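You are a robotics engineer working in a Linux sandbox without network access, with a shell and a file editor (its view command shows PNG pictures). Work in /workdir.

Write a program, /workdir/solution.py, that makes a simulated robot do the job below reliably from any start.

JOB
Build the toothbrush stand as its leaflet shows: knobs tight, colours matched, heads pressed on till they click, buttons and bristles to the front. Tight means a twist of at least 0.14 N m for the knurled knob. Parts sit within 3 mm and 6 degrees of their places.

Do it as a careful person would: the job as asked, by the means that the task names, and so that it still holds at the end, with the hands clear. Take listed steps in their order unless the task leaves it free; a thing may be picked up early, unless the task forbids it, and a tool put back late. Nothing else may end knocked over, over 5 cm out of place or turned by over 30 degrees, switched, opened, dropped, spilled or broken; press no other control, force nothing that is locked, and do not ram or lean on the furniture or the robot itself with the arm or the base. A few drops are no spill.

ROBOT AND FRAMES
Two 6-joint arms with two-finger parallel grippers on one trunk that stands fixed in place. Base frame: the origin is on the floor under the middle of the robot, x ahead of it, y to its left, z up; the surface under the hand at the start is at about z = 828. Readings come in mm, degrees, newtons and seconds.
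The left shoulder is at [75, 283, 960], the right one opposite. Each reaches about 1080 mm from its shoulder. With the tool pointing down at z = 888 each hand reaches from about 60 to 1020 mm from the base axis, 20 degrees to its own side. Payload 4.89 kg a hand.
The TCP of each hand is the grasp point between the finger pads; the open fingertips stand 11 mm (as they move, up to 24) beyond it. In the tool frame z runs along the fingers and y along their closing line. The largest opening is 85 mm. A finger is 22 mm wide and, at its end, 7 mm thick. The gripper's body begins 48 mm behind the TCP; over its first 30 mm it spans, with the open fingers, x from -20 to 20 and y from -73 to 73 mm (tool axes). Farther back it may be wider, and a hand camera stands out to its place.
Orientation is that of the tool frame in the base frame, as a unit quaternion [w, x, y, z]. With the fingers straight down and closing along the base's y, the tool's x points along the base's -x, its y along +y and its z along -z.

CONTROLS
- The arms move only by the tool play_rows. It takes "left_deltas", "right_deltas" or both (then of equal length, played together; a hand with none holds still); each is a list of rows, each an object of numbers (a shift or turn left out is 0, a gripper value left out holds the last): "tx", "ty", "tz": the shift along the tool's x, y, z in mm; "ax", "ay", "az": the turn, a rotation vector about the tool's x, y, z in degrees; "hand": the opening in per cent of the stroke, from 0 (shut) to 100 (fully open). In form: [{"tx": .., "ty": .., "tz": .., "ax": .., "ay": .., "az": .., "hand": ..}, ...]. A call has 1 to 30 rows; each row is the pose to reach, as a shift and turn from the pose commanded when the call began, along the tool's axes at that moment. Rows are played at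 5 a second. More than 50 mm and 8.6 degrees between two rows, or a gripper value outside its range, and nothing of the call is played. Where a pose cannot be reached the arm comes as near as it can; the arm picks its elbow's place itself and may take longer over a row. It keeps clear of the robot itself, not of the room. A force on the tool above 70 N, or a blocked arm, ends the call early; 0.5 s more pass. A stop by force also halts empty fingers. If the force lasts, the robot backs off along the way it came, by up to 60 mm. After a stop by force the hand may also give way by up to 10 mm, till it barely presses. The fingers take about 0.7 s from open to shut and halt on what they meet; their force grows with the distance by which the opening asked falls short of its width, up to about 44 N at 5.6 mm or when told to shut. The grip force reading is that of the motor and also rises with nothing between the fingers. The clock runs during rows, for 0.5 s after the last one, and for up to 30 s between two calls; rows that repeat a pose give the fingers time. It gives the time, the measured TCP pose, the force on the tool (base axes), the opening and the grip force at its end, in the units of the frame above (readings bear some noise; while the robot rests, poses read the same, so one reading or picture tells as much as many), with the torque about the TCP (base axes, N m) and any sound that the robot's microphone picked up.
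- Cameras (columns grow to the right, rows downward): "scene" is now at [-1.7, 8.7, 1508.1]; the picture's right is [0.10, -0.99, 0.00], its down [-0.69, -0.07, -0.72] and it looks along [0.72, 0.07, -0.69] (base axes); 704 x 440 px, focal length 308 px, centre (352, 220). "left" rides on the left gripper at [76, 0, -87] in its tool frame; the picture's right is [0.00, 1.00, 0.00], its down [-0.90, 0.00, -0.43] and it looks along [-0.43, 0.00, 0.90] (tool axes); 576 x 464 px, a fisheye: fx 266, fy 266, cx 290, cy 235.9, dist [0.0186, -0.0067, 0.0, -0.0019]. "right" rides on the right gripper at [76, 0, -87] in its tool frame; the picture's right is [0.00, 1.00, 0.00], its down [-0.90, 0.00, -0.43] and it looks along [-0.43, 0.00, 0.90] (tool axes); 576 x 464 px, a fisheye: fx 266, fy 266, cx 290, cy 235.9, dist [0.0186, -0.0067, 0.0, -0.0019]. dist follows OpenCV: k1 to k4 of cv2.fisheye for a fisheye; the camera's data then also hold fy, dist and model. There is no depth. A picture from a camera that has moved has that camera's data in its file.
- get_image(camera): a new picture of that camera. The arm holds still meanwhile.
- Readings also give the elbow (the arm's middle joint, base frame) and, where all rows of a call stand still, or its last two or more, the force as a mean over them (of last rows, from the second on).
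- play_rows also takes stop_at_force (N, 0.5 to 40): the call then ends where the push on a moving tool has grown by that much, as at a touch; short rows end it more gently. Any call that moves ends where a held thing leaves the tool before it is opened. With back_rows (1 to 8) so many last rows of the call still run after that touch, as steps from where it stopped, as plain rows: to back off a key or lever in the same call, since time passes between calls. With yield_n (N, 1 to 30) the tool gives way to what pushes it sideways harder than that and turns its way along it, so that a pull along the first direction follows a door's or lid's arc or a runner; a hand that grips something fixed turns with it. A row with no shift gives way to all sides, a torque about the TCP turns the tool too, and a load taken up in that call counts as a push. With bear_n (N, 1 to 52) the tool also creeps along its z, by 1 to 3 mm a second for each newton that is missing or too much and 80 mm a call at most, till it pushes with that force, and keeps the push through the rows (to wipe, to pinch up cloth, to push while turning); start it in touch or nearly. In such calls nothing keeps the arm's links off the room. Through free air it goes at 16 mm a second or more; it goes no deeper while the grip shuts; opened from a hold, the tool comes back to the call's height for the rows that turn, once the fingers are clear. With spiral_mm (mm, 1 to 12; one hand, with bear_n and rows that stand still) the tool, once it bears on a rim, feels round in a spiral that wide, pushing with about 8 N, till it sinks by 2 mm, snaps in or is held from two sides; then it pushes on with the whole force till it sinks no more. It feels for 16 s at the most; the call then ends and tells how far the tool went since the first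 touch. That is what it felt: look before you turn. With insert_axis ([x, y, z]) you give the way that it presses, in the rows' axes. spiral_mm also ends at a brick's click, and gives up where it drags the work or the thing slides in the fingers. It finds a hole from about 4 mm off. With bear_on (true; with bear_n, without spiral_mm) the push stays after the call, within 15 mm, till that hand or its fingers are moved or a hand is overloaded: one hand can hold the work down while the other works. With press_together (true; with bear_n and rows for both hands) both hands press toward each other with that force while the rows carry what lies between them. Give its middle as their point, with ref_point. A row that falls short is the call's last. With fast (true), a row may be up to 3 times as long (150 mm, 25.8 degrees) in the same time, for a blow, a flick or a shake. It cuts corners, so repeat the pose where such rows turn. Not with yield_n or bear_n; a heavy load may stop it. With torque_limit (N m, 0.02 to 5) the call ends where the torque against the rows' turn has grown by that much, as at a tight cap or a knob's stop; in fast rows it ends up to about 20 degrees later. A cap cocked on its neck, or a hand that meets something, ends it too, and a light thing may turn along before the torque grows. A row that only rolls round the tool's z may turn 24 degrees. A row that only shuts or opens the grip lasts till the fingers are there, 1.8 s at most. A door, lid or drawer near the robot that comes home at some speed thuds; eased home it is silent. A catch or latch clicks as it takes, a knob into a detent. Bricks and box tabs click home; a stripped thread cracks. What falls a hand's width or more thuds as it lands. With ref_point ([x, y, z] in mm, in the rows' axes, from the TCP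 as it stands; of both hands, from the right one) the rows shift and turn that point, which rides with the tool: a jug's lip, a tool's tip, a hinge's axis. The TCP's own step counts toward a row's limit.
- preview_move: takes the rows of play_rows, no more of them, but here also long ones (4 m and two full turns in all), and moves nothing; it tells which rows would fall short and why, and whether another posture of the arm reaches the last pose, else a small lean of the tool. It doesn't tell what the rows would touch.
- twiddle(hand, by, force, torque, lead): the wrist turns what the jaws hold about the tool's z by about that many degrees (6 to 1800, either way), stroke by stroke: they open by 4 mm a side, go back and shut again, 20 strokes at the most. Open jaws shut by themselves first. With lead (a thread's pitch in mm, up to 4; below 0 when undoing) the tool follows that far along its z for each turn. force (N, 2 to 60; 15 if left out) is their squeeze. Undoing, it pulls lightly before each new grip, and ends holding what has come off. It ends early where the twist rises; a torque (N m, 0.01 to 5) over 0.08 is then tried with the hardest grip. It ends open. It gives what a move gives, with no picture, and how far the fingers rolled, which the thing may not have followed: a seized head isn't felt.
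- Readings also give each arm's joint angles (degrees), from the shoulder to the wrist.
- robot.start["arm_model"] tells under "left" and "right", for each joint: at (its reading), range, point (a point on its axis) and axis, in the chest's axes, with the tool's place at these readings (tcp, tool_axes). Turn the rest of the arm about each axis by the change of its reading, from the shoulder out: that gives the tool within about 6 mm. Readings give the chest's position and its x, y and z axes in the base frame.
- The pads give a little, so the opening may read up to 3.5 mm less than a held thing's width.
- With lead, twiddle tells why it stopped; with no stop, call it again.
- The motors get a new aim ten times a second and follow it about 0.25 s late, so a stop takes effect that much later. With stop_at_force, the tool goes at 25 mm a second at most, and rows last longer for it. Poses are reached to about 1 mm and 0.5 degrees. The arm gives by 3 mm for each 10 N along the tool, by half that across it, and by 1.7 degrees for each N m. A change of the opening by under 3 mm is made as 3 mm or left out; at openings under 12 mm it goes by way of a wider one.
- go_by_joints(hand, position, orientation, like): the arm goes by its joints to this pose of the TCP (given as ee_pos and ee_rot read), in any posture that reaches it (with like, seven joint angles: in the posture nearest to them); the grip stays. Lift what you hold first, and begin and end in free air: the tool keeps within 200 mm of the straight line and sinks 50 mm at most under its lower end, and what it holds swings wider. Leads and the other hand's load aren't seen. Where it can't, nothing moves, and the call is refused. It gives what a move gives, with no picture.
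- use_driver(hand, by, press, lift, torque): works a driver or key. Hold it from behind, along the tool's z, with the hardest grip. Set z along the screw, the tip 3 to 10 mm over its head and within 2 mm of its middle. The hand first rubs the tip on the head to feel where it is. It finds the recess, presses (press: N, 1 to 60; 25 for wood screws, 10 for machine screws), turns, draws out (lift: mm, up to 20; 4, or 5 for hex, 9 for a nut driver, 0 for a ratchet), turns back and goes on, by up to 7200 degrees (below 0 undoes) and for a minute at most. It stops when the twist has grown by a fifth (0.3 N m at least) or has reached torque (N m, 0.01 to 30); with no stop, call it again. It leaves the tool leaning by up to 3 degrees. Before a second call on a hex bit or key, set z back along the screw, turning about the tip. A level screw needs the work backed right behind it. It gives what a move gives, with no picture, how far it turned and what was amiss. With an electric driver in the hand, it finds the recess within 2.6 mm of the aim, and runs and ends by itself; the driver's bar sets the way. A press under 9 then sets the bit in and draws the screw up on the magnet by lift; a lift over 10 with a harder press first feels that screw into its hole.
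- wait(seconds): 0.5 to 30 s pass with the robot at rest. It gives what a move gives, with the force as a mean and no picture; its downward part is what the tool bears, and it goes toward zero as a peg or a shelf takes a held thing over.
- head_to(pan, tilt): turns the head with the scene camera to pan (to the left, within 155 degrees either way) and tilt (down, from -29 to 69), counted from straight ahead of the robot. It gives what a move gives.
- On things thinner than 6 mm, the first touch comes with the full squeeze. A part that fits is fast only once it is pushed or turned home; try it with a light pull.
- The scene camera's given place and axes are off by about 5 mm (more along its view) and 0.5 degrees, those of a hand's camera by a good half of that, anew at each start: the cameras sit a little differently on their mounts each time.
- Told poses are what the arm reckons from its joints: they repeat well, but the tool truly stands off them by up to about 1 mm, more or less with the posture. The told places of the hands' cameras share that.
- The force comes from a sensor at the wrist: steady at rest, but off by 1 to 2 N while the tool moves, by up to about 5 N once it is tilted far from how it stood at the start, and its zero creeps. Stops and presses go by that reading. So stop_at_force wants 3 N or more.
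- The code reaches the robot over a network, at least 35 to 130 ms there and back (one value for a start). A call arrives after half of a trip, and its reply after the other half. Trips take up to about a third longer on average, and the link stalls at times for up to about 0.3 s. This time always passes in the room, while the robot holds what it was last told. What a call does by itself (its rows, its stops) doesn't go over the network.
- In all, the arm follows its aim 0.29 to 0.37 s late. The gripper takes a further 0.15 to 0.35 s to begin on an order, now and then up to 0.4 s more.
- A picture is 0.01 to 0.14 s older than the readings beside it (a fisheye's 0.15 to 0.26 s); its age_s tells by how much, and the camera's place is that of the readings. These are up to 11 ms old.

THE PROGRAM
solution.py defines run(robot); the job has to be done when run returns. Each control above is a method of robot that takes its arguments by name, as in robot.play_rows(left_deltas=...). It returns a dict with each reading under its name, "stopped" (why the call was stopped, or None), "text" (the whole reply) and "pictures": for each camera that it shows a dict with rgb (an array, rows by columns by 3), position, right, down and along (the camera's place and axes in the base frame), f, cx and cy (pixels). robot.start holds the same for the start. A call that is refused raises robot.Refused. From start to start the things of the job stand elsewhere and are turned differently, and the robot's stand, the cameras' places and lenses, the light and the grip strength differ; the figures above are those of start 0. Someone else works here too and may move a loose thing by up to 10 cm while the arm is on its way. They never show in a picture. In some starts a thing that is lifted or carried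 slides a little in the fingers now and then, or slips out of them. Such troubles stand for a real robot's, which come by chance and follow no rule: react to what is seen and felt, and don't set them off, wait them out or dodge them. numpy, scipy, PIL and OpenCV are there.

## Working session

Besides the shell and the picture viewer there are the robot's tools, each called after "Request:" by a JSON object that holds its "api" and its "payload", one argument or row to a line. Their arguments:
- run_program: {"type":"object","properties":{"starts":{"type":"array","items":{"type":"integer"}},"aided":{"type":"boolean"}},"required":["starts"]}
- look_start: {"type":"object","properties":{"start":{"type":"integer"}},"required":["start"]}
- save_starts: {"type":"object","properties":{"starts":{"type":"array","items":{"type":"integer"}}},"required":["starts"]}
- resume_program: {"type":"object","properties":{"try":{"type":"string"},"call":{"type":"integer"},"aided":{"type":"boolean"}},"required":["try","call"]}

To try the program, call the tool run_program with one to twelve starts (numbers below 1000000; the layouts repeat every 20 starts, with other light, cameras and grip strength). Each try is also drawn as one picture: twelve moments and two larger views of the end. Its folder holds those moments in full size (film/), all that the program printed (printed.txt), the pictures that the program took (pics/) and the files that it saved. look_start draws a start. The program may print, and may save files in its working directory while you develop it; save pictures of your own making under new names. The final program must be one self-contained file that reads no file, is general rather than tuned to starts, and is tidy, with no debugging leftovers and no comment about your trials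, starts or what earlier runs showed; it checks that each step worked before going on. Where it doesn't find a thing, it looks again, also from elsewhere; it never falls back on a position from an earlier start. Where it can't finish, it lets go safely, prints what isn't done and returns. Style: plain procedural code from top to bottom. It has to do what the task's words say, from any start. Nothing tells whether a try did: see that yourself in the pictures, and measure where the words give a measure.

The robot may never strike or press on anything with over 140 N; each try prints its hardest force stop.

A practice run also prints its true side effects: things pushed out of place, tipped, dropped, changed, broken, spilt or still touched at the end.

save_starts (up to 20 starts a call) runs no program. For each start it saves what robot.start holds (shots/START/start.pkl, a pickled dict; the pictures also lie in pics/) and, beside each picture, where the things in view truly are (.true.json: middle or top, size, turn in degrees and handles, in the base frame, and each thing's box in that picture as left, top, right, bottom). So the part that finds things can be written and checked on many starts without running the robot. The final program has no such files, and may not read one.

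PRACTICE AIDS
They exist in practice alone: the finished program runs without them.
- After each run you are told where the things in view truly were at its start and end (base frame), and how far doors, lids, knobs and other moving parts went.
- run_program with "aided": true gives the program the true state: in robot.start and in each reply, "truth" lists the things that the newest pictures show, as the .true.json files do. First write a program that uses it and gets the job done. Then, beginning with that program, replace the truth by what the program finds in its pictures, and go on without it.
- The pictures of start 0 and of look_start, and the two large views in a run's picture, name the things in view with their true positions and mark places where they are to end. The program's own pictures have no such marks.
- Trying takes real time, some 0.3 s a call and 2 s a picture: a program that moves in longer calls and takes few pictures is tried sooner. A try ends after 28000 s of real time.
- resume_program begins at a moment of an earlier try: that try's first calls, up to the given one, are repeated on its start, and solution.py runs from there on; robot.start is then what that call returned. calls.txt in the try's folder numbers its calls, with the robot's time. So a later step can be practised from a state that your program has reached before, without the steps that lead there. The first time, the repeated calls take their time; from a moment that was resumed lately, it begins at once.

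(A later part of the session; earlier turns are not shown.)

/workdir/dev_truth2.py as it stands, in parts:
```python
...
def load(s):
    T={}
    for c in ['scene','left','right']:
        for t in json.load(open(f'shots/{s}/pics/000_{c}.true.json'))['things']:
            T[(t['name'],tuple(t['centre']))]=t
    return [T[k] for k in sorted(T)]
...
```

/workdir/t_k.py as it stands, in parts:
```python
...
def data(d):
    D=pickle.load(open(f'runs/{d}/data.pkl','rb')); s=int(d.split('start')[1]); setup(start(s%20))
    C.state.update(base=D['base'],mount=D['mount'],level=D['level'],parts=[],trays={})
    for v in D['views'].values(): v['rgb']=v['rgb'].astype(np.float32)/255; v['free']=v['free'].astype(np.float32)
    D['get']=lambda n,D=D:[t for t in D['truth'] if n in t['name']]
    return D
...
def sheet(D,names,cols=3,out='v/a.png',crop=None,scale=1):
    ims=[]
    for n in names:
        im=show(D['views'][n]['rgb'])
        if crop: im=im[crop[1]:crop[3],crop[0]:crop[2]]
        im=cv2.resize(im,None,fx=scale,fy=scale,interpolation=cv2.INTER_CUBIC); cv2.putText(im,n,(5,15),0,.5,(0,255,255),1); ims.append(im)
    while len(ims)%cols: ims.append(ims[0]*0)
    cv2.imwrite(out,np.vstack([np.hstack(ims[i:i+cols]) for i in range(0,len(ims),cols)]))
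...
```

```bash
cd /workdir && cat src/e_world.py src/f_find.py src/dev.txt src/known.txt
```

```text
# ---------------------------------------------------------------- what stands where

def parts_of(kind, **having):
    return [part for part in state["parts"]
            if part["kind"] == kind and all(part.get(key) == value for key, value in having.items())]


def part_blocks(part):
    radius, height = SIZE[part["kind"]]
    at = part["at"]
    if part["kind"] == "plate":
        return [block(at + UP * height / 2, (120, radius, height / 2), part["yaw"])]
    if part["kind"] == "handle":
        return [post(at, radius, 116), post(at, 11, 130), post(at, 2.5, height)]
    if part["kind"] == "head":
        return [post(at, radius, height), block(at + UP * 61 + 6 * heading(part["yaw"] - 90), (7, 5, 7), part["yaw"])]
    return [post(at, radius, height)]


def obstacles(without=None):
    """Everything known that the hands have to keep clear of."""
    table = state["table"]
    blocks = [block((900, 0, table - 200), (520, 1500, 200))]
    if "base" in state:
        blocks.append(block(on_base(36, -BASE_THICK / 2), (162, 45, BASE_THICK / 2), state["base"]["yaw"]))
        blocks += [post(on_base(along), 3, ROD_HEIGHT) for along in RODS]
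        blocks.append(post(on_base(RING), 32, 5))
    for part in state["parts"]:
        if part is not without and not part.get("held"):
            blocks += part_blocks(part)
    for tray in state["trays"].values():
        axes, height = yaw_axes(tray["yaw"]), tray["height"]
        for centre, half in (((128, 0), (2, 100)), ((0, 98), (130, 2))):
            blocks += [block(np.r_[tray["at"][:2], table + height / 2] + sign * axes[:, :2] @ centre,
                             np.r_[half, height / 2], tray["yaw"]) for sign in (-1, 1)]
        blocks.append(block(np.r_[tray["at"][:2], table + 110] + 260 * axes[:, 1], (300, 100, 110), tray["yaw"]))
    if "leaflet" in state:
        axes = yaw_axes(state["leaflet"]["yaw"]) @ Rotation.from_euler("x", 90 - LEAFLET_LEAN, degrees=True).as_matrix()
        blocks.append(block(state["leaflet"]["at"] + axes @ (-210, 148, -8), (215, 156, 14), axes=axes))
    return blocks


def park(hand):
    travel(hand, make_pose((380, 400 if hand == "left" else -400, state["table"] + 320), 0))


def viewpoint(hand, point, distance, yaw, tilt=0.0, load=None):
    """A free pose within reach whose tool points at the point from about that far away."""
    pose = make_pose(point, yaw, tilt)
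    pose[:3] -= distance * tool_axes(pose)[:, 2]
    blocks = obstacles()
    balls = gripper_shape(STROKE) if load is None else np.r_[gripper_shape(opening_of(hand)), load]
    for height in range(0, 200, 15):
        tried = within_reach(hand, raised(pose, height), 25)
        if clearance(hand, tried, balls, blocks)[1] > 22:
            break
    return tried


def calibrate(hand):
    """Looks at the discs from many sides to find the camera's true place on the hand."""
    views = []
    side = 1 if hand == "left" else -1
    for yaw, tilt, distance in ((0, 0, 170), (0, -28, 140), (70, 0, 115), (100, 22, 120),
                                (0, 12, 115), (-70, 25, 120), (-120, 0, 115), (-40, -15, 125)):
        travel(hand, viewpoint(hand, on_base(0), distance, side * yaw, tilt), STROKE)
        views.append(look(hand))
        if len(views) == 1:
            state["base"] = spot_base(views[0]) or state["base"]
    return fit_mount(hand, views)


def begin(robot):
    state.clear()
    start, hands = robot.start, ("left", "right")
    state.update(robot=robot, reply=start, shapes={}, parts=[], trays={}, level={}, table=828.0,
                 mount={hand: np.zeros(6) for hand in hands},
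                 shoulder={hand: np.add(start["chest position"], start["arm_model"][hand]["point"][0]) for hand in hands})


# ---------------------------------------------------------------- finding the parts

def layers(views, grid, names):
    """For each colour, how well it fits at the grid's points, averaged over the views that see them."""
    totals, seen = {name: 0.0 for name in names}, 0.0
    for view in views:
        rgb, free = sample(view, grid), sample(view, grid, "free")
        seen = seen + free
        for name in names:
            totals[name] = totals[name] + shade(rgb, name) * free
    return [smooth((totals[name] + 0.03) / (seen + 0.1), 1) for name in names]


def spot_leaflet(view, near):
    """The lower right corner of the leaflet, which leans back to the left of the given point."""
    probes = []
    for height in (6, 30, 60, 90, 120):
        grid = level_grid(np.r_[near[:2] + (-60, 300), state["table"] + height], 220, 280, 3.0)
        white, = layers([view], grid, ["white"])
        other, back = 1 - white, height * np.tan(np.radians(LEAFLET_LEAN))
        probes += [(white, -6, back), (white, -12, back), (other, 6, back), (other, 14, back)]
        if height == 6:
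            probes += [(layer, -along, across) for along in (30, 60, 100, 140)
                       for layer, across in ((white, back), (other, -12))]
    at, yaw, score = match(grid, probes, range(-102, -77, 2))
    return {"at": np.r_[at[:2], state["table"]], "yaw": yaw} if score > 0.72 else None


def spot_tray(views, near, colour, height):
    """A tray of the given colour and height."""
    grid = level_grid(np.r_[near[:2], state["table"] + height - 4], 270, 300, 3.0)
    inside, = layers(views, grid, [colour])
    outside = 1 - inside
    rim = [(sign * 130, across, sign, 0) for sign in (-1, 1) for across in (-80, -50, -20, 10, 30)]
    rim += [(along, -100, 0, -1) for along in range(-105, 106, 30)]
    probes = [(layer, along + out * x, across + out * y)
              for along, across, x, y in rim for layer, out in ((inside, -4), (outside, 6))]
    at, yaw, score = match(grid, probes, range(-120, -59, 2))
    return {"at": at, "yaw": yaw, "height": height} if score > 0.7 else None


def plate_outline():
    """Points on the plate's edges, in its own frame, with the normals that leave the wood."""
    points = [(along, side * 24.0, 0) for along in np.arange(-112, 113, 7.0) for side in (-1, 1)]
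    normals = [(0, np.sign(point[1]), 0) for point in points]
    for across in np.arange(-18, 19, 3.0):
        points += [(-120, across, 0), (120, across, 0)]
        normals += [(-1, 0, 0), (1, 0, 0)]
    for along in DISCS:
        rim, outward = ring_points(np.array([along, 0, 0]), PLATE_HOLE, 24)
        points += list(rim)
        normals += list(-outward)
    return np.array(points, float), np.array(normals, float)


def fit_plate(view, top, yaw, level=True):
    """Fits the plate's upper face to the picture. Returns its middle, its axes and the share that fits.

    Only edges whose walls are turned away from the camera count. With level off, the plate
    may also have sunk and dipped at one end.
    """
    outline, outward = plate_outline()

    def frame(q):
        return yaw_axes(q[3]) @ Rotation.from_euler("y", q[4], degrees=True).as_matrix()

    guess = np.r_[top, yaw, 0.0]
    found, share = guess.copy(), 0.0
    stiffness = np.array([0, 0, 30, 0, 30] if level else [0, 0, 0.05, 0, 0.05])
    for reach in (5, 3, 2, 2):
        points, normals = found[:3] + outline @ frame(found).T, outward @ frame(found).T
        edges, clear = find_edges(view, points, normals, reach, "bamboo")
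        sight = view["place"] - points
        shown = ((sight * normals).sum(1) < 0.06 * sight[:, 2]) & (sample(view, points[None], "free")[0] > 0.9)
        clear &= shown
        if clear.sum() < 15:
            return found[:3], frame(found), 0.0
        rays = edges[clear] - view["place"]

        def misses(q):
            axes = frame(q)
            hits = view["place"] + rays * (((q[:3] - view["place"]) @ axes[:, 2]) / (rays @ axes[:, 2]))[:, None]
            return np.r_[(((hits - q[:3]) @ axes - outline[clear]) * outward[clear]).sum(1), (q - guess) * stiffness]

        fit = least_squares(misses, found, loss="cauchy", f_scale=0.15 * reach)
        found, share = fit.x, (np.abs(fit.fun[:-5]) < 0.7).sum() / shown.sum()
    return found[:3], frame(found), share


def spot_plate(view, near, top, spread=150):
    """The plate, if its upper face lies level at that height."""
    grid = level_grid(np.r_[near[:2], top], spread + 125, spread + 125, 2.5)
    wood, = layers([view], grid, ["bamboo"])
    other = 1 - wood
    probes = [(wood, along, across) for along in (-115, -92, -45, 0, 45, 92, 115) for across in (-19, 19)]
    probes += [(other, along, across) for along in (-92, -30, 30, 92) for across in (-31, 31)]
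    probes += [(other, along, across) for along in (-127, 127) + DISCS for across in (-4, 4)]
    at, yaw, score = match(grid, probes, range(-180, 0, 2))
    if score < 0.7:
        return None
    at, axes, share = fit_plate(view, at, yaw)
    return {"at": at - UP * 8, "yaw": np.degrees(np.arctan2(axes[1, 0], axes[0, 0]))} if share > 0.45 else None


def tops(views, grid):
    """The brightness, without colour, of what lies level on the grid, averaged over the views."""
    total, seen = 0.0, 0.0
    for view in views:
        free = sample(view, grid, "free")
        total, seen = total + np.sqrt(np.clip(sample(view, grid).min(2), 0, 0.75)) * free, seen + free
    return ((total + 0.01) / (seen + 0.04)).astype(np.float32)


def match_top(views, kind, centre, spread, cell):
    """Places on a level plane that look like the shiny top of a spacer or knob, the best first."""
    inner, outer = (3.7, 7.5) if kind == "spacer" else (-1, 9.5)
    size = outer + 3
    radii = np.linalg.norm(level_grid(np.zeros(3), size, size, cell), axis=2)
    pattern = (np.clip(outer - radii + 0.5, 0, 1) * np.clip(radii - inner + 0.5, 0, 1)).astype(np.float32)
    grid = level_grid(centre, spread + size, spread + size, cell)
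    picture, edge = tops(views, grid), len(pattern) // 2
    pattern -= pattern.mean()
    contrast = cv2.matchTemplate(picture, pattern, cv2.TM_CCORR) / (pattern ** 2).sum()
    score = cv2.matchTemplate(picture, pattern, cv2.TM_CCOEFF_NORMED) * np.clip(contrast / 0.12, 0, 1)
    places = grid[edge:edge + score.shape[0], edge:edge + score.shape[1]]
    found = []
    for _ in range(4):
        best = places.reshape(-1, 3)[score.argmax()].copy()
        found.append((best, float(score.max())))
        score[np.linalg.norm(places - best, axis=2) < 2 * outer] = -1
    return found


import pickle
KEPT={}
CMD={}
_play=play
def play(hand,rows,**o):
    if hand not in CMD: CMD[hand]=measured(hand)
    r=_play(hand,rows,**o); p,A=CMD[hand]; w=rows[-1]
    p=p+A@[w.get(k,0) for k in('tx','ty','tz')]; A=A@Rotation.from_rotvec([w.get(k,0) for k in('ax','ay','az')],degrees=True).as_matrix()
    m=measured(hand)
    if r['stopped'] or 'torque_limit' in o or 'bear_n' in o or 'yield_n' in o: CMD[hand]=m; LOG.write(f"{r['time']:.1f} reset\n")
    else:
        CMD[hand]=(p,A); LOG.write(f"{r['time']:.1f} {hand} n={len(rows)} last={np.round([w.get(k,0) for k in('tx','ty','tz','az')],1)} m-c={(m[0]-p).round(2)} rot={Rotation.from_matrix(m[1]@A.T).as_rotvec(degrees=True).round(2)} pos={pose_of(hand).round(2).tolist()} j={r[hand+'_joint angles']}\n"); LOG.flush()
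    return r
LOG=open('log.txt','w')
def keep(name,view,truth=True):
    view=dict(view); view['rgb']=(view['rgb']*255).round().astype(np.uint8); view['free']=view['free'].astype(np.uint8)
    view['truth']=state.get('LT'); view['reply']={k:v for k,v in state['reply'].items() if k not in('pictures','truth')}
    KEPT[name]=view
    return view['truth']
def dump(): pickle.dump(dict(views=KEPT,truth=state.get('T'),base=state['base'],mount=state['mount'],level=state['level']),open('data.pkl','wb'))
def look(camera):
    r=state["robot"].get_image(camera=camera); picture=r["pictures"][camera]; state['LT']=r.get('truth')
    return make_view(picture) if camera == "scene" else hand_view(camera, picture)
def rep(tag,hand):
    r=state['reply']; print(f"{tag}: t={r['time']:.1f} {pose_of(hand).round(1).tolist()} F={force_on(hand).round(1).tolist()} M={np.round(r[hand+'_ft_torque'],2).tolist()} op={r[hand+'_opening']} g={r[hand+'_gripper_force']}",file=OUT)
    extra=[l for l in r['text'].split('\n') if not any(l.startswith(p) for p in('time','left_','right_','chest','head','truth','left joints allow','right joints allow'))]
    if extra: print('    ',extra,file=OUT)
    OUT.flush()
OUT=open('out.txt','w')
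def say(*a): print(*a,file=OUT); OUT.flush()
def near(T,n,p):
    c=[t for t in (T or []) if n in t['name']]
    return min(c,key=lambda t:np.linalg.norm(np.array(t['centre'])[:2]-p[:2])) if c else None
def brief(t): return None if t is None else (t['centre'],t['yaw'],t['tilt'])
def snap(hand,tag,name,at):
    T=keep(tag,look(hand)); t=near(T,name,at); say('   ',tag,name,brief(t)); return t
KNOWN={4: {'c': [840.0, -65.0, 876.0], 'at': [844.58, -30.84, 850.31], 'yaw': -97.2, 'colours': ['blue', 'pink', 'green', 'orange'], 'mount': {'left': [0.492, -1.84, -1.409, -0.116, 0.048, 0.094], 'right': [0.31, 2.859, -3.121, 0.101, 0.225, 0.142]}}, 8: {'c': [658.0, -12.0, 876.0], 'at': [655.83, 24.9, 850.49], 'yaw': -87.19, 'colours': ['blue', 'pink', 'green', 'orange'], 'mount': {'left': [-0.403, 3.074, 2.743, -0.044, -0.082, -0.167], 'right': [0.786, 1.099, 1.536, -0.087, -0.097, -0.179]}}, 12: {'c': [643.0, 29.0, 876.0], 'at': [639.32, 65.09, 850.73], 'yaw': -84.1, 'colours': ['blue', 'pink', 'green', 'orange'], 'mount': {'left': [-2.061, -2.19, -5.427, -0.174, 0.195, -0.045], 'right': [2.889, -0.913, -0.07, 0.083, -0.299, -0.058]}}, 17: {'c': [656.0, 17.0, 876.0], 'at': [678.29, -12.11, 850.68], 'yaw': 127.74, 'colours': ['blue', 'pink', 'green', 'orange'], 'mount': {'left': [1.759, 2.23, 0.748, 0.035, 0.548, 0.092], 'right': [-1.151, -1.676, -7.285, 0.243, 0.282, 0.005]}}, 18: {'c': [729.0, -23.0, 876.0], 'at': [735.66, -58.14, 850.18], 'yaw': 100.54, 'colours': ['blue', 'pink', 'green', 'orange'], 'mount': {'left': [2.036, 1.844, 3.709, 0.32, -0.046, -0.344], 'right': [-1.498, -1.158, -2.123, -0.189, 0.048, -0.069]}}}
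```

```bash
cd /workdir && cat src/z_phys.py src/z_data.py t_k.py t_fit.py devlib.py; ls runs runs/*; nproc; free -g
```

```text
foot=lambda t:np.r_[t['centre'][:2],t['foot_top_z'][0]]
def pick(hand,name,ft,h,yaw,open_,up=110,tag='',tilt=0):
    pose=make_pose(ft+UP*h,yaw,tilt)
    travel(hand,raised(pose,up),open_); t=snap(hand,tag+'pre',name,ft)
    if t: pose[:2]=t['centre'][:2]
    glide(hand,[raised(pose,40),pose],step=25); rep('down',hand)
    set_opening(hand,0); rep('shut',hand); snap(hand,tag+'shut',name,pose); got=pose_of(hand)
    glide(hand,[raised(pose,up)],step=25); rep('up',hand)
    snap(hand,tag+'held',name,pose)
    return got

def settle(hand,pose,tries=3,tol=.3,ang=.15):
    for i in range(tries):
        p=pose_of(hand); e=pose-p
        if np.linalg.norm(e[:2])<tol and abs(e[2])<.8 and np.abs(e[3:]).max()<ang: break
        play_poses(hand,[raised(pose,4),pose,pose]); say('      settle',e.round(2),(pose-pose_of(hand)).round(2))
def stroke(h,by,per,**o):
    n=int(np.ceil(abs(by)/per)); play(h,[make_row((0,0,0),(0,0,by*k/n)) for k in range(1,n+1)]+[make_row((0,0,0),(0,0,by))],**o)
def expA(get):
    h='left'; py=get('plate')[0]['yaw']
    for k,t in enumerate(get('spacer')):
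        pick(h,'spacer',foot(t),47,90 if t['centre'][1]>400 else 0,35,tag='S%d'%k)
        goal=make_pose(on_base(RODS[k],ROD_HEIGHT+47),0)
        travel(h,raised(goal,8)); settle(h,raised(goal,4)); rep('over',h); snap(h,'S%dover'%k,'spacer',goal)
        for dx in (0,1,-1,2,-2):
            if dx: play_poses(h,[raised(pose_of(h),3),raised(goal,2)+[dx,0,0,0,0],raised(goal,2)+[dx,0,0,0,0]])
            shift(h,-UP*14,5,stop_at_force=4); rep('try',h)
            if not state['reply']['stopped']: break
        shift(h,(0,0,on_base(0,47-1)[2]-pose_of(h)[2]),14); rep('home',h)
        set_opening(h,35); glide(h,[raised(pose_of(h),70)]); snap(h,'S%ddone'%k,'spacer',goal)
    g=fingertip(48)+1
    pick(h,'plate',foot(get('plate')[0]),g,py+180,66,tag='P')
    goal=make_pose(on_base(0,ROD_HEIGHT+g),state['base']['yaw']+180)
    travel(h,raised(goal,10)); v=look(h); keep('Pover0',v); p=pose_of(h)
    top,A,share=fit_plate(v,p[:3]-UP*(g-8),p[3],level=False); yaw=np.degrees(np.arctan2(A[1,0],A[0,0]))
    say('in hand',(top-p[:3]).round(2),round(yaw-p[3],2),A[2,0].round(3),share)
    goal[:2]-=(top-p[:3])[:2]; goal[3]-=yaw-p[3]
    settle(h,raised(goal,4),4); rep('over',h); snap(h,'Pover','plate',goal); say(goal)
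    shift(h,-UP*10,3,stop_at_force=3); rep('try',h); snap(h,'Ptry','plate',goal)
    shift(h,-UP*16,4,stop_at_force=6); rep('home',h); snap(h,'Phome','plate',goal)
    set_opening(h,66); glide(h,[raised(pose_of(h),80)]); snap(h,'Pdone','plate',goal); dump()
    state['parts'].append(dict(kind='plate',at=on_base(0,55),yaw=state['base']['yaw']))
    pick(h,'knob',foot(get('knob')[0]),27,0,40,tag='K')
    goal=make_pose(on_base(RODS[0],ROD_HEIGHT+27),135)
    travel(h,raised(goal,8)); settle(h,raised(goal,4)); rep('over',h); snap(h,'Kover','knob',goal)
    shift(h,-UP*15,3,stop_at_force=4); rep('try',h); snap(h,'Ktry','knob',goal)
    for i in range(9):
        set_opening(h,20); rep('grip',h)
        stroke(h,300,24 if i<5 else 12,torque_limit=0.1); rep('stroke %d'%i,h); snap(h,'Ks%d'%i,'knob',goal)
        if state['reply']['stopped']: break
        play(h,[{'hand':100*30/85}]*2); rep('open',h)
        play(h,[make_row((0,0,0),(0,0,-60*k)) for k in (1,2,3,4,5,5)],fast=True); rep('back',h)
        play_poses(h,[raised(pose_of(h),-0.85)]*1)
    for i in range(3):
        play(h,[make_row((0,0,0))]*3); rep('still',h); say(state['reply'][h+'_mean force'])
        stroke(h,3,3); rep('more',h); snap(h,'Km%d'%i,'knob',goal)
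        if abs(state['reply'][h+'_ft_torque'][2])>0.25: break
    call('twiddle',hand=h,by=120,lead=1.0,torque=0.2); CMD.pop(h,0); rep('twiddle',h); snap(h,'Ktw','knob',goal)
def views(h,tag,name,at):
    for n,(yaw,tilt,d) in enumerate(((0,0,190),(70,0,130),(-70,0,130))):
        travel(h,viewpoint(h,np.r_[at[:2],835],d,yaw,tilt),85); t=snap(h,tag+'v%d'%n,name,at)
        if t and n==0: at=np.array(t['centre'],float)
def drop(h,name,t,hh,where,tag):
    pick(h,name,foot(t),hh,0,80 if name=='beaker' else 40,tag=tag)
    travel(h,make_pose(where+UP*hh-[0,20,0],0)); play(h,[dict(make_row((0,20*k,0)),hand=80) for k in (1,2,3)]); rep('dropped',h)
    views(h,tag,name,where)
def expD(get):
    h='left'
    p=make_pose(on_base(0,200),0); travel(h,p,40)
    for d in [(0.25,0,0,0)]*8+[(0,0.25,0,0)]*8+[(0,0,0,0.12)]*8: play(h,[make_row(d[:3],(0,0,d[3]))])
    for i in range(6): play(h,[make_row((0,0,-5)),make_row((0.2,0,0)),make_row((0.2,0,0))])
    for i in range(4): play(h,[make_row((3,3,-5),(0,0,2)),make_row((0.2,0,0)),make_row((0.2,0,0))])
    B=state['base']['at']
    drop(h,'spacer',get('spacer')[0],47,np.r_[620,130,940],'D0')
    drop(h,'knob',get('knob')[0],27,np.r_[720,150,940],'D1'); dump()
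    drop(h,'spacer',get('spacer')[1],47,np.r_[B[:2]+[0,-40],940],'D2')
    drop(h,'knob',get('knob')[1],27,np.r_[B[:2]+[-20,20],940],'D3'); dump()
    state['parts']=[p for p in state['parts'] if p['kind']!='beaker']
    drop(h,'beaker',get('beaker')[0],75,np.r_[640,140,900],'D4')
def expC(get):
    h='right'; B=state['base']['at']
    t=get('pink brush head')[0]; drop(h,'pink brush head',t,50,np.r_[600,-150,1000],'D0')
    t=get('blue brush head')[0]; drop(h,'blue brush head',t,50,np.r_[B[:2],1000],'D1'); dump()
    for n,c in enumerate(('orange','green')):
        t=get(c+' brush head')[0]; got=pick(h,c+' brush head',foot(t),50,0,30,tag='C%d'%n)
        for i in range(2):
            glide(h,[raised(got,170),make_pose(np.r_[B[:2],1060],0)],step=30); rep('carry',h); snap(h,'C%d_%da'%(n,i),c+' brush head',pose_of(h))
            glide(h,[raised(got,170)],step=30); rep('carry',h); snap(h,'C%d_%db'%(n,i),c+' brush head',pose_of(h))
        set_opening(h,40)
    state['parts']=[p for p in state['parts'] if p['at'][1]<-300]
    t=get('pink brush handle')[0]; drop(h,'pink brush handle',t,108,np.r_[620,-130,930],'D2'); dump()
    t=get('orange brush handle')[0]; drop(h,'orange brush handle',t,108,np.r_[B[:2],930],'D3')
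def expB(get):
    h='right'
    t=get('green brush head')[0]
    for n,(yaw,tilt,d) in enumerate(((0,-35,45),(-90,50,60))):
        travel(h,viewpoint(h,foot(t)+UP*40,d,yaw,tilt),85); snap(h,'side%d'%n,'green brush head',foot(t))
    for n,(c,tilt,hh) in enumerate((('pink',0,52),('orange',-25,52),('blue',-15,56))):
        t=get(c+' brush head')[0]; H=get(c+' brush handle')[0]; y=t['yaw']+90
        got=pick(h,c+' brush head',foot(t),hh,y,30,up=60,tag='h%d'%n,tilt=tilt)
        goal=make_pose(foot(H)+UP*(150+hh),y,tilt)+[0,1.5*(n==2),0,0,0]
        glide(h,[raised(got,170),raised(goal,15),raised(goal,4)]); rep('over',h); snap(h,'h%dover'%n,c+' brush head',goal)
        shift(h,-UP*20,5,stop_at_force=4); rep('try',h); snap(h,'h%dtry'%n,c+' brush head',goal)
        if n==0:
            play(h,[make_row((0,0,0))]*3,bear_n=30); rep('bear30',h); snap(h,'h%dbear'%n,c+' brush head',goal)
            play(h,[make_row((0,0,0))]*3,bear_n=45); rep('bear45',h)
        else:
            for i in range(10):
                shift(h,-UP*(12 if i==0 else 5),4); rep('push',h)
                if 'snap' in state['reply']['text'] or force_on(h)[2]>45: break
        say(list(state['reply']))
        snap(h,'h%dpushed'%n,c+' brush head',goal)
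        shift(h,UP*force_on(h)[2]*0.4,5); rep('relief',h)
        set_opening(h,30); rep('open',h); glide(h,[raised(pose_of(h),60)]); snap(h,'h%ddone'%n,c+' brush head',goal); dump()
def run(robot):
    begin(robot); KEPT.clear()
    T=state['T']=robot.start['truth']
    get=lambda n:[t for t in T if n in t['name']]
    s=[k for k,v in KNOWN.items() if np.linalg.norm(np.subtract(v['c'],get('base')[0]['centre']))<3][0]; K=KNOWN[s]
    state['base']=dict(at=np.array(K['at']),yaw=K['yaw'],colours=K['colours']); state['mount']={h:np.array(m) for h,m in K['mount'].items()}
    plate=np.array(get('plate')[0]['centre']); py=get('plate')[0]['yaw']
    tray=plate-65*heading(py+90)
    for t in get('handle'): state['parts'].append(dict(kind='handle',at=foot(t),yaw=t['yaw']))
    for t in get('beaker'): state['parts'].append(dict(kind='beaker',at=foot(t),yaw=t['yaw']))
    state['leaflet']=dict(at=np.r_[tray[:2]+[-105,160],828],yaw=-90)
    try:
        park('right' if s in(8,17) else 'left')
        {8:expA,18:expB,12:expC,17:expD}[s](get)
    finally: dump()
import pickle
def keep(name,view):
    view=dict(view); view['rgb']=(view['rgb']*255).round().astype(np.uint8); view['free']=view['free'].astype(np.uint8)
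    KEPT[name]=view
KEPT={}
def run(robot):
    begin(robot); KEPT.clear()
    T=robot.start['truth']
    get=lambda n:[t for t in T if n in t['name']]
    state['base']=spot_base(make_view(robot.start['pictures']['scene']))
    plate=np.array(get('plate')[0]['centre']); py=get('plate')[0]['yaw']
    tray=plate-65*heading(py+90)
    H=np.mean([t['centre'] for t in get('handle')],0); hy=get('handle')[0]['yaw']
    for t in get('handle'): state['parts'].append(dict(kind='handle',at=np.array(t['centre'])-[0,0,75],yaw=t['yaw']))
    for t in get('beaker'): state['parts'].append(dict(kind='beaker',at=np.array(t['centre'])-[0,0,42],yaw=t['yaw']))
    state['leaflet']=dict(at=np.r_[tray[:2]+[-105,140],828],yaw=-90)
    park('right')
    print(calibrate('left'),state['mount']['left'].round(2),state['base'])
    for n,(pt,dist,yaw,tilt) in dict(a=(on_base(0)*[1,0,1]+[0,state['base']['at'][1]+200,0],240,0,0),b=(tray+[60,0,0],200,0,0),c=(tray+[0,0,0],130,0,0),d=(tray+[0,0,0],130,90,0),e=(tray+[0,-20,0],130,-90,10)).items():
        travel('left',viewpoint('left',pt,dist,yaw,tilt)); keep('L'+n,look('left'))
    for k,t in enumerate(get('spacer')+get('knob')):
        top=np.array(t['centre'])+[0,0,t['size'][2]/2]
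        pose=make_pose(top+[0,0,70],90 if top[1]>tray[1]+30 else 0)
        pose[2]=max(pose[2],955)
        travel('left',pose,40); keep('P%d'%k,look('left')); KEPT['P%d'%k]['truth']=call('wait',seconds=.5)['truth']
    park('left')
    print(calibrate('right'),state['mount']['right'].round(2),state['base'])
    for n,(pt,dist,yaw,tilt) in dict(a=(on_base(0)*[1,0,1]+[0,state['base']['at'][1]-300,0],260,0,0),b=(H+[-40,0,-50],200,0,0),c=(H+[-60,0,0],160,0,-30),d=(H+[0,0,0],120,-90,0)).items():
        travel('right',viewpoint('right',pt,dist,yaw,tilt),85); keep('R'+n,look('right'))
    pickle.dump(dict(views=KEPT,truth=T,base=state['base'],mount=state['mount'],level=state['level']),open('data.pkl','wb'))
import core as C, numpy as np, pickle, cv2, sys
from t_base import setup
from devlib import start
def data(d):
    D=pickle.load(open(f'runs/{d}/data.pkl','rb')); s=int(d.split('start')[1]); setup(start(s%20))
    C.state.update(base=D['base'],mount=D['mount'],level=D['level'],parts=[],trays={})
    for v in D['views'].values(): v['rgb']=v['rgb'].astype(np.float32)/255; v['free']=v['free'].astype(np.float32)
    D['get']=lambda n,D=D:[t for t in D['truth'] if n in t['name']]
    return D
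def show(rgb,g=0.7): return (255*np.clip(rgb,0,1)**g).astype(np.uint8)[:,:,::-1].copy()
def sheet(D,names,cols=3,out='v/a.png',crop=None,scale=1):
    ims=[]
    for n in names:
        im=show(D['views'][n]['rgb'])
        if crop: im=im[crop[1]:crop[3],crop[0]:crop[2]]
        im=cv2.resize(im,None,fx=scale,fy=scale,interpolation=cv2.INTER_CUBIC); cv2.putText(im,n,(5,15),0,.5,(0,255,255),1); ims.append(im)
    while len(ims)%cols: ims.append(ims[0]*0)
    cv2.imwrite(out,np.vstack([np.hstack(ims[i:i+cols]) for i in range(0,len(ims),cols)]))
if __name__=='__main__':
    D=data(sys.argv[1]); print(list(D['views'])); sheet(D,sys.argv[2:])
from t_k import *
import time
def tpart(t):
    n=t['name']; kind=[k for k in ('spacer','knob','beaker','handle','head','plate') if k in n]
    if not kind or 'tray' in n: return None
    kind=kind[0]; colour={'beaker':'teal'}.get(kind,n.split()[0])
    if t['tilt']>3: return None
    return dict(kind=kind,colour=colour,at=np.array(t['centre'])-[0,0,C.SIZE[kind][1]/2],yaw=t['yaw'])
def draw(v,outline,at,axes,reach=2,k=3):
    im=cv2.resize(show(v['rgb']),None,fx=k,fy=k,interpolation=cv2.INTER_CUBIC); P=[]
    for s in outline(v,at,axes):
        n,o,f,sight=C.find_edges(v,s,reach)
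        for p,q,ok in zip(C.project(v,s[0]),C.project(v,s[0]+n*o[:,None]),f):
            cv2.circle(im,tuple(((p+.5)*k).astype(int)),1,(0,0,255),-1); P.append((p+.5)*k)
            if ok: cv2.circle(im,tuple(((q+.5)*k).astype(int)),1,(0,255,255),-1)
    c=np.clip((np.min(P,0)+np.max(P,0))/2,240,np.array(im.shape[1::-1])-240).astype(int); return im[c[1]-240:c[1]+240,c[0]-190:c[0]+190]
if __name__=='__main__':
  ims=[]
  for d in sys.argv[1].split(','):
    D=data(d)
    for n,v in D['views'].items():
        if not any(n.endswith(e) for e in('pre','shut','held','over')): continue
        ps=[p for p in map(tpart,v['truth']) if p]
        tcp=v['tool'][0]; p=min(ps,key=lambda p:np.linalg.norm((p['at']+C.UP*C.SIZE[p['kind']][1]*.7-tcp)*[1,1,.05]))
        if len(sys.argv)>2 and p['kind'] not in sys.argv[2]: continue
        out=[]; t=time.time()
        for play in ((10,10,0,0,0,0),(10,10,10,10,10,10 if p['kind']=='plate' else 0)):
            at,A,share,cnt=C.fit_outline([v],C.outline_of(p),p['at']+[1.5,-1.5,0],C.yaw_axes(p['yaw']),play,(5,3,1.5))
            out.append(f"{(at-p['at']).round(1)} lean {np.degrees(A[:2,2]).round(1)} sh {share:.2f} n {cnt}")
            if play[2]==0: im=draw(v,C.outline_of(p),at,A); cv2.putText(im,n,(5,15),0,.5,(0,255,0),1); ims.append(im)
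        print(d[-2:],n,p['kind'],p['colour'],*out,f'{time.time()-t:.2f}',sep=' | ')
  ims=ims[::max(1,len(ims)//10)][:10]
  while len(ims)%5: ims.append(ims[0]*0)
  cv2.imwrite('v/a.png',np.vstack([np.hstack(ims[i:i+5]) for i in range(0,len(ims),5)]))
import numpy as np, cv2, json, pickle
def ray(p,u,v):
    x=(u-p['cx'])/p['f']; y=(v-p['cy'])/p.get('fy',p['f'])
    if p.get('model')=='fisheye':
        r=np.hypot(x,y); k=p['dist']; t=r
        for _ in range(10): t=r/(1+k[0]*t**2+k[1]*t**4+k[2]*t**6+k[3]*t**8)
        d=np.array([np.sin(t)*x/max(r,1e-9),np.sin(t)*y/max(r,1e-9),np.cos(t)])
    else: d=np.array([x,y,1.])
    return d[0]*np.array(p['right'])+d[1]*np.array(p['down'])+d[2]*np.array(p['along'])
def hit(p,u,v,z):
    d=ray(p,u,v); o=np.array(p['position']); return o+d*(z-o[2])/d[2]
def start(s): return pickle.load(open(f'/workdir/shots/{s}/start.pkl','rb'))
def load(path):
    p=json.load(open(path+'.json'))
    for k in ('position','right','down','along','dist'):
        if k in p: p[k]=np.array(p[k],float)
    p['rgb']=cv2.imread(path+'.png')[:,:,::-1].copy()
    return p
def proj(p,X):
    d=np.asarray(X,float)-p['position']
    x,y,z=d@p['right'],d@p['down'],d@p['along']
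    if p.get('model')=='fisheye':
        r=np.hypot(x,y)+1e-9; t=np.arctan2(r,z); k=p['dist']
        s=t*(1+k[0]*t**2+k[1]*t**4+k[2]*t**6+k[3]*t**8)/r
    else: s=1/np.maximum(z,1e-3)
    return np.stack([p['cx']+p['f']*x*s,p['cy']+p.get('fy',p['f'])*y*s],-1)
def plane(p,o,a,b,na,nb,res=4,grid=10):
    A=np.arange(-na,na,1/res); B=np.arange(-nb,nb,1/res)
    X=np.array(o,float)+A[None,:,None]*np.array(a,float)+B[:,None,None]*np.array(b,float)
    uv=proj(p,X).astype(np.float32)
    im=cv2.remap(p['rgb'],uv[...,0],uv[...,1],cv2.INTER_CUBIC)[:,:,::-1].copy()
    if grid:
        for g in range(-(int(na)//grid)*grid,int(na)+1,grid):
            x=int((g+na)*res); cv2.line(im,(x,0),(x,8),(0,255,255),1)
            if g%(2*grid)==0: cv2.putText(im,str(g),(x-10,20),0,0.35,(0,255,255),1)
        for g in range(-(int(nb)//grid)*grid,int(nb)+1,grid):
            y=int((g+nb)*res); cv2.line(im,(0,y),(8,y),(0,255,255),1); cv2.putText(im,str(-g),(10,y+4),0,0.35,(0,255,255),1)
    return im
runs:
002_start1
003_start2
004_start0
005_start12
005_start17
005_start18
005_start2
005_start4
005_start8
006_start4
007_start12
007_start17
007_start18
007_start8
008_start0
009_start12
009_start17
009_start18
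009_start8
010_start12
010_start17
010_start18
010_start8

runs/002_start1:
pics

runs/003_start2:
calls.txt
film
film.png
pics
printed.txt
solution.py

runs/004_start0:
calls.txt
film
film.png
pics
printed.txt
solution.py

runs/005_start12:
calls.txt
film
film.png
pics
printed.txt
solution.py

runs/005_start17:
calls.txt
film
film.png
pics
printed.txt
solution.py

runs/005_start18:
calls.txt
film
film.png
pics
printed.txt
solution.py

runs/005_start2:
calls.txt
film
film.png
pics
printed.txt
solution.py

runs/005_start4:
calls.txt
film
film.png
pics
printed.txt
solution.py

runs/005_start8:
calls.txt
film
film.png
pics
printed.txt
solution.py

runs/006_start4:
calls.txt
data.pkl
film
film.png
pics
printed.txt
solution.py

runs/007_start12:
calls.txt
data.pkl
film
film.png
pics
printed.txt
solution.py

runs/007_start17:
calls.txt
data.pkl
film
film.png
pics
printed.txt
solution.py

runs/007_start18:
calls.txt
data.pkl
film
film.png
pics
printed.txt
solution.py

runs/007_start8:
calls.txt
data.pkl
film
film.png
pics
printed.txt
solution.py

runs/008_start0:
calls.txt
data.pkl
film
film.png
pics
printed.txt
solution.py

runs/009_start12:
calls.txt
data.pkl
film
film.png
log.txt
out.txt
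pics
printed.txt
solution.py

runs/009_start17:
calls.txt
data.pkl
film
film.png
log.txt
out.txt
pics
printed.txt
solution.py

runs/009_start18:
calls.txt
data.pkl
film
film.png
log.txt
out.txt
pics
printed.txt
solution.py

runs/009_start8:
calls.txt
data.pkl
film
film.png
log.txt
out.txt
pics
printed.txt
solution.py

runs/010_start12:
calls.txt
data.pkl
film
film.png
log.txt
out.txt
pics
printed.txt
solution.py

runs/010_start17:
calls.txt
data.pkl
film
film.png
log.txt
out.txt
pics
printed.txt
solution.py

runs/010_start18:
calls.txt
data.pkl
film
film.png
log.txt
out.txt
pics
printed.txt
solution.py

runs/010_start8:
calls.txt
data.pkl
film
film.png
log.txt
out.txt
pics
printed.txt
solution.py
2
               total        used        free      shared  buff/cache   available
Mem:               3           0           3           0           0           3
Swap:              0           0           0
```

View /workdir/start0/pics/000_scene.png

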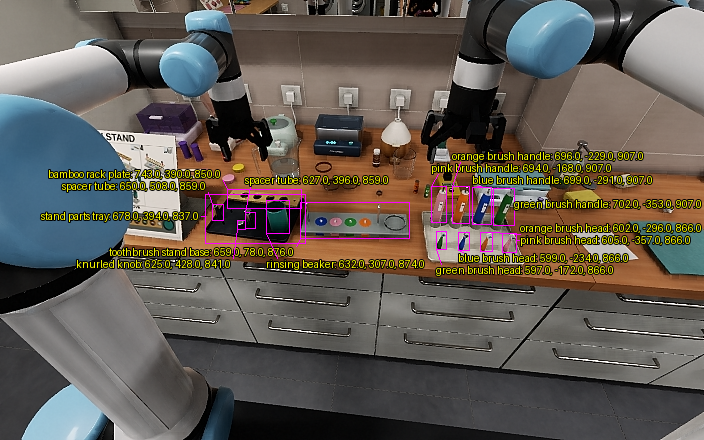

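```bash
cd /workdir && cat dev_truth2.py t_base.py t_data.py | head -120; ls shots/0 shots/0/pics; python3 - <<'E'
import json,numpy as np
for s in range(20):
    import glob
    T={}
    for f in glob.glob(f'shots/{s}/pics/*.true.json'):
        j=json.load(open(f))
        j=j if isinstance(j,list) else j.get('things',j)
        for t in j: T[(t['name'],tuple(np.round(t.get('centre',t.get('top')))))]=t
    out=[]
    for (n,c),t in sorted(T.items()):
        k=[a for a in('base','plate','spacer','knob','beaker','blue brush handle','orange brush handle','blue brush head') if a in n]
        if k: out.append(f"{k[0].replace(' brush ','')[:7]}:{int(c[0])},{int(c[1])}"+(f"/{t['yaw']:.0f}" if k[0] in('base','plate','blue brush handle') else ''))
    print(s,' '.join(out))
E
```

```text
import json,pickle,numpy as np
def load(s):
    T={}
    for c in ['scene','left','right']:
        for t in json.load(open(f'shots/{s}/pics/000_{c}.true.json'))['things']:
            T[(t['name'],tuple(t['centre']))]=t
    return [T[k] for k in sorted(T)]
if __name__=='__main__':
  for s in range(20):
    T=load(s)
    st=pickle.load(open(f'shots/{s}/start.pkl','rb'))
    out=[f'{s:2d}']
    for t in T:
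        n=t['name']
        if 'brush h' in n and not n.startswith('pink'): continue
        ab={'bamboo rack plate':'PL','knurled knob':'K','rinsing beaker':'BK','spacer tube':'S','stand parts tray':'TR','toothbrush stand base':'BASE','toothbrush tray':'TT','pink brush handle':'pH','pink brush head':'ph'}.get(n,n)
        out.append(f"{ab}({t['centre'][0]:.0f},{t['centre'][1]:.0f}"+(f",y{t['yaw']:.0f}" if ab in('PL','BASE','pH','ph') else '')+(f",T{t['tilt']}" if t['tilt'] else '')+')')
    print(' '.join(out))
    print('     ',[ (t['name'][:2]+t['name'][-3:]) for t in sorted([t for t in T if 'brush h' in t['name']],key=lambda t:(t['name'][-1],t['centre'][1]))], set((t['name'].split()[-1],tuple(t['size']),tuple(t['foot_top_z'])) for t in T) if s in (0,7,13) else '')
import core as C, numpy as np, time
from devlib import start
from dev_truth2 import load as truth
def setup(st):
    C.state.clear(); C.state.update(reply=st,shapes={},table=828.,mount={h:np.zeros(6) for h in('left','right')},level={},
      shoulder={h:np.array(st['chest position'])+np.array(st['arm_model'][h]['point'][0]) for h in('left','right')})
if __name__=='__main__':
  for s in range(20):
    st=start(s); setup(st); b=[t for t in truth(s) if 'base' in t['name']][0]
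    c=np.r_[b['centre'][:2],850.5]-36*C.heading(b['yaw']); out=[]
    for cam in('scene','left','right'):
        v=C.make_view(st['pictures'][cam]) if cam=='scene' else C.hand_view(cam,st['pictures'][cam])
        t=time.time(); r=C.spot_base(v)
        out.append('none' if r is None else f"{(r['at']-c)[:2].round()} {C.wrap(r['yaw']-b['yaw']):.0f} {''.join(x[0] for x in r['colours'])}")
    print(s,out,round(time.time()-t,2), [(C.pose_of(h).round(1)[3:], np.round(C.arm_shape(h,C.pose_of(h))[1][3,:3])) for h in('left',)] if s<2 else '')
import core as C, numpy as np, pickle, glob, cv2, time
from t_base import setup
from devlib import start
def datasets():
    for d in ['006_start4','007_start8','007_start12','007_start17','007_start18']:
        D=pickle.load(open(f'runs/{d}/data.pkl','rb')); s=int(d.split('start')[1]); setup(start(s))
        C.state.update(base=D['base'],mount=D['mount'],level=D['level'],parts=[],trays={})
        for v in D['views'].values(): v['rgb']=v['rgb'].astype(np.float32)/255; v['free']=v['free'].astype(np.float32)
        D['get']=lambda n,D=D:[t for t in D['truth'] if n in t['name']]
        yield s,D
def show(rgb,g=0.7): return (255*np.clip(rgb,0,1)**g).astype(np.uint8)[:,:,::-1].copy()
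if __name__=='__main__':
  rows=[]
  for s,D in datasets():
    for t in D['get']('spacer')[:1]+D['get']('knob')[:1]:
        top=np.array(t['centre'])+[0,0,t['size'][2]/2]
        rows.append(np.hstack([show(C.sample(v,C.level_grid(top,16,16,.25)))[::-1,::-1] for k,v in D['views'].items() if k[0]!='R']))
  cv2.imwrite('v/a.png',np.vstack(rows))
shots/0:
pics
start.pkl

shots/0/pics:
000_left.json
000_left.png
000_left.true.json
000_right.json
000_right.png
000_right.true.json
000_scene.json
000_scene.png
000_scene.true.json
0 plate:743,390/-94 bluehan:699,-291/-88 bluehea:599,-234 knob:625,428 knob:680,424 orangeh:696,-229 beaker:632,307 spacer:627,396 spacer:650,508 base:659,78/-86
1 plate:789,356/-87 bluehan:755,-346/-91 bluehea:659,-282 knob:674,394 knob:722,382 orangeh:756,-284 beaker:684,265 spacer:699,336 spacer:712,416 base:698,24/-98
2 plate:835,358/-88 bluehan:810,-336/-92 bluehea:715,-271 knob:714,383 knob:769,385 orangeh:812,-274 beaker:713,313 spacer:696,456 spacer:777,463 base:778,24/-88
3 plate:682,411/-86 bluehan:668,-275/-94 bluehea:576,-207 knob:560,432 knob:615,436 orangeh:672,-213 beaker:610,336 spacer:527,470 spacer:581,507 base:663,84/-100
4 plate:873,252/-92 bluehan:871,-433/-88 bluehea:773,-374 knob:760,266 knob:806,270 orangeh:869,-371 beaker:781,157 spacer:723,373 spacer:784,355 base:840,-65/-97
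5 plate:813,408/-87 bluehan:814,-271/-90 bluehea:717,-209 knob:692,431 knob:739,429 orangeh:814,-209 beaker:694,362 spacer:689,491 spacer:758,470 base:764,83/80
6 plate:779,350/-90 bluehan:774,-343/-92 bluehea:679,-278 knob:659,380 knob:714,380 orangeh:776,-281 beaker:646,272 spacer:626,415 spacer:644,333 base:717,39/61
7 plate:728,347/-93 bluehan:726,-324/-89 bluehea:628,-263 knob:619,391 knob:669,399 orangeh:725,-262 beaker:600,257 spacer:612,459 spacer:655,314 base:654,28/-95
8 plate:730,320/-85 bluehan:702,-382/-96 bluehea:612,-310 knob:608,340 knob:663,345 orangeh:709,-321 beaker:633,233 spacer:586,298 spacer:593,428 base:658,-12/-87
9 plate:779,350/-90 bluehan:743,-330/-89 bluehea:645,-270 knob:659,380 knob:714,380 orangeh:741,-268 beaker:666,314 spacer:626,422 spacer:674,419 base:678,32/-91
10 plate:775,403/-90 bluehan:762,-291/-95 bluehea:671,-221 knob:655,432 knob:710,433 orangeh:768,-229 beaker:679,312 spacer:624,465 spacer:716,520 base:697,88/-90
11 plate:826,289/-94 bluehan:811,-399/-90 bluehea:714,-336 knob:709,328 knob:764,324 orangeh:811,-337 beaker:726,232 spacer:680,395 spacer:730,406 base:775,-31/-92
12 plate:685,343/-94 bluehan:671,-329/-90 bluehea:574,-266 knob:568,382 knob:623,378 orangeh:671,-267 beaker:555,261 spacer:599,324 spacer:625,285 base:643,29/-84
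13 plate:795,460/-90 bluehan:748,-241/-94 bluehea:656,-173 knob:675,490 knob:730,490 orangeh:752,-179 beaker:690,365 spacer:632,546 spacer:647,439 base:738,121/-86
14 plate:743,356/-92 bluehan:714,-321/-90 bluehea:617,-259 knob:606,390 knob:679,388 orangeh:714,-259 beaker:646,294 spacer:588,278 spacer:621,439 base:667,31/-101
15 plate:717,344/-94 bluehan:714,-321/-90 bluehea:617,-259 knob:599,383 knob:654,379 orangeh:714,-259 beaker:646,277 spacer:569,345 spacer:586,459 base:679,28/-87
16 plate:744,352/-92 bluehan:714,-321/-90 bluehea:617,-259 knob:625,386 knob:680,384 orangeh:714,-259 beaker:647,291 spacer:658,464 spacer:691,348 base:741,22/-87
17 plate:731,346/-99 bluehan:721,-332/-84 bluehea:618,-280 knob:600,412 knob:674,404 orangeh:715,-271 beaker:594,311 spacer:626,454 spacer:668,351 base:656,17/128
18 plate:730,296/-95 bluehan:710,-376/-93 bluehea:616,-308 knob:613,336 knob:668,332 orangeh:713,-314 beaker:617,245 spacer:639,404 spacer:681,366 base:729,-23/100
19 plate:784,415/-86 bluehan:761,-280/-93 bluehea:668,-213 knob:662,436 knob:717,440 orangeh:765,-218 beaker:714,376 spacer:646,400 spacer:653,287 base:756,86/-89
```

```bash
cd /workdir && python3 - <<'E'
from t_k import *
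D=data('007_start12'); print(list(D['views']))
sheet(D,['La','Lb','Lc','Ld','P0','P2','Ra','Rb','Rc'],cols=3)
E
```

```text
['La', 'Lb', 'Lc', 'Ld', 'Le', 'P0', 'P1', 'P2', 'P3', 'Ra', 'Rb', 'Rc', 'Rd']
```

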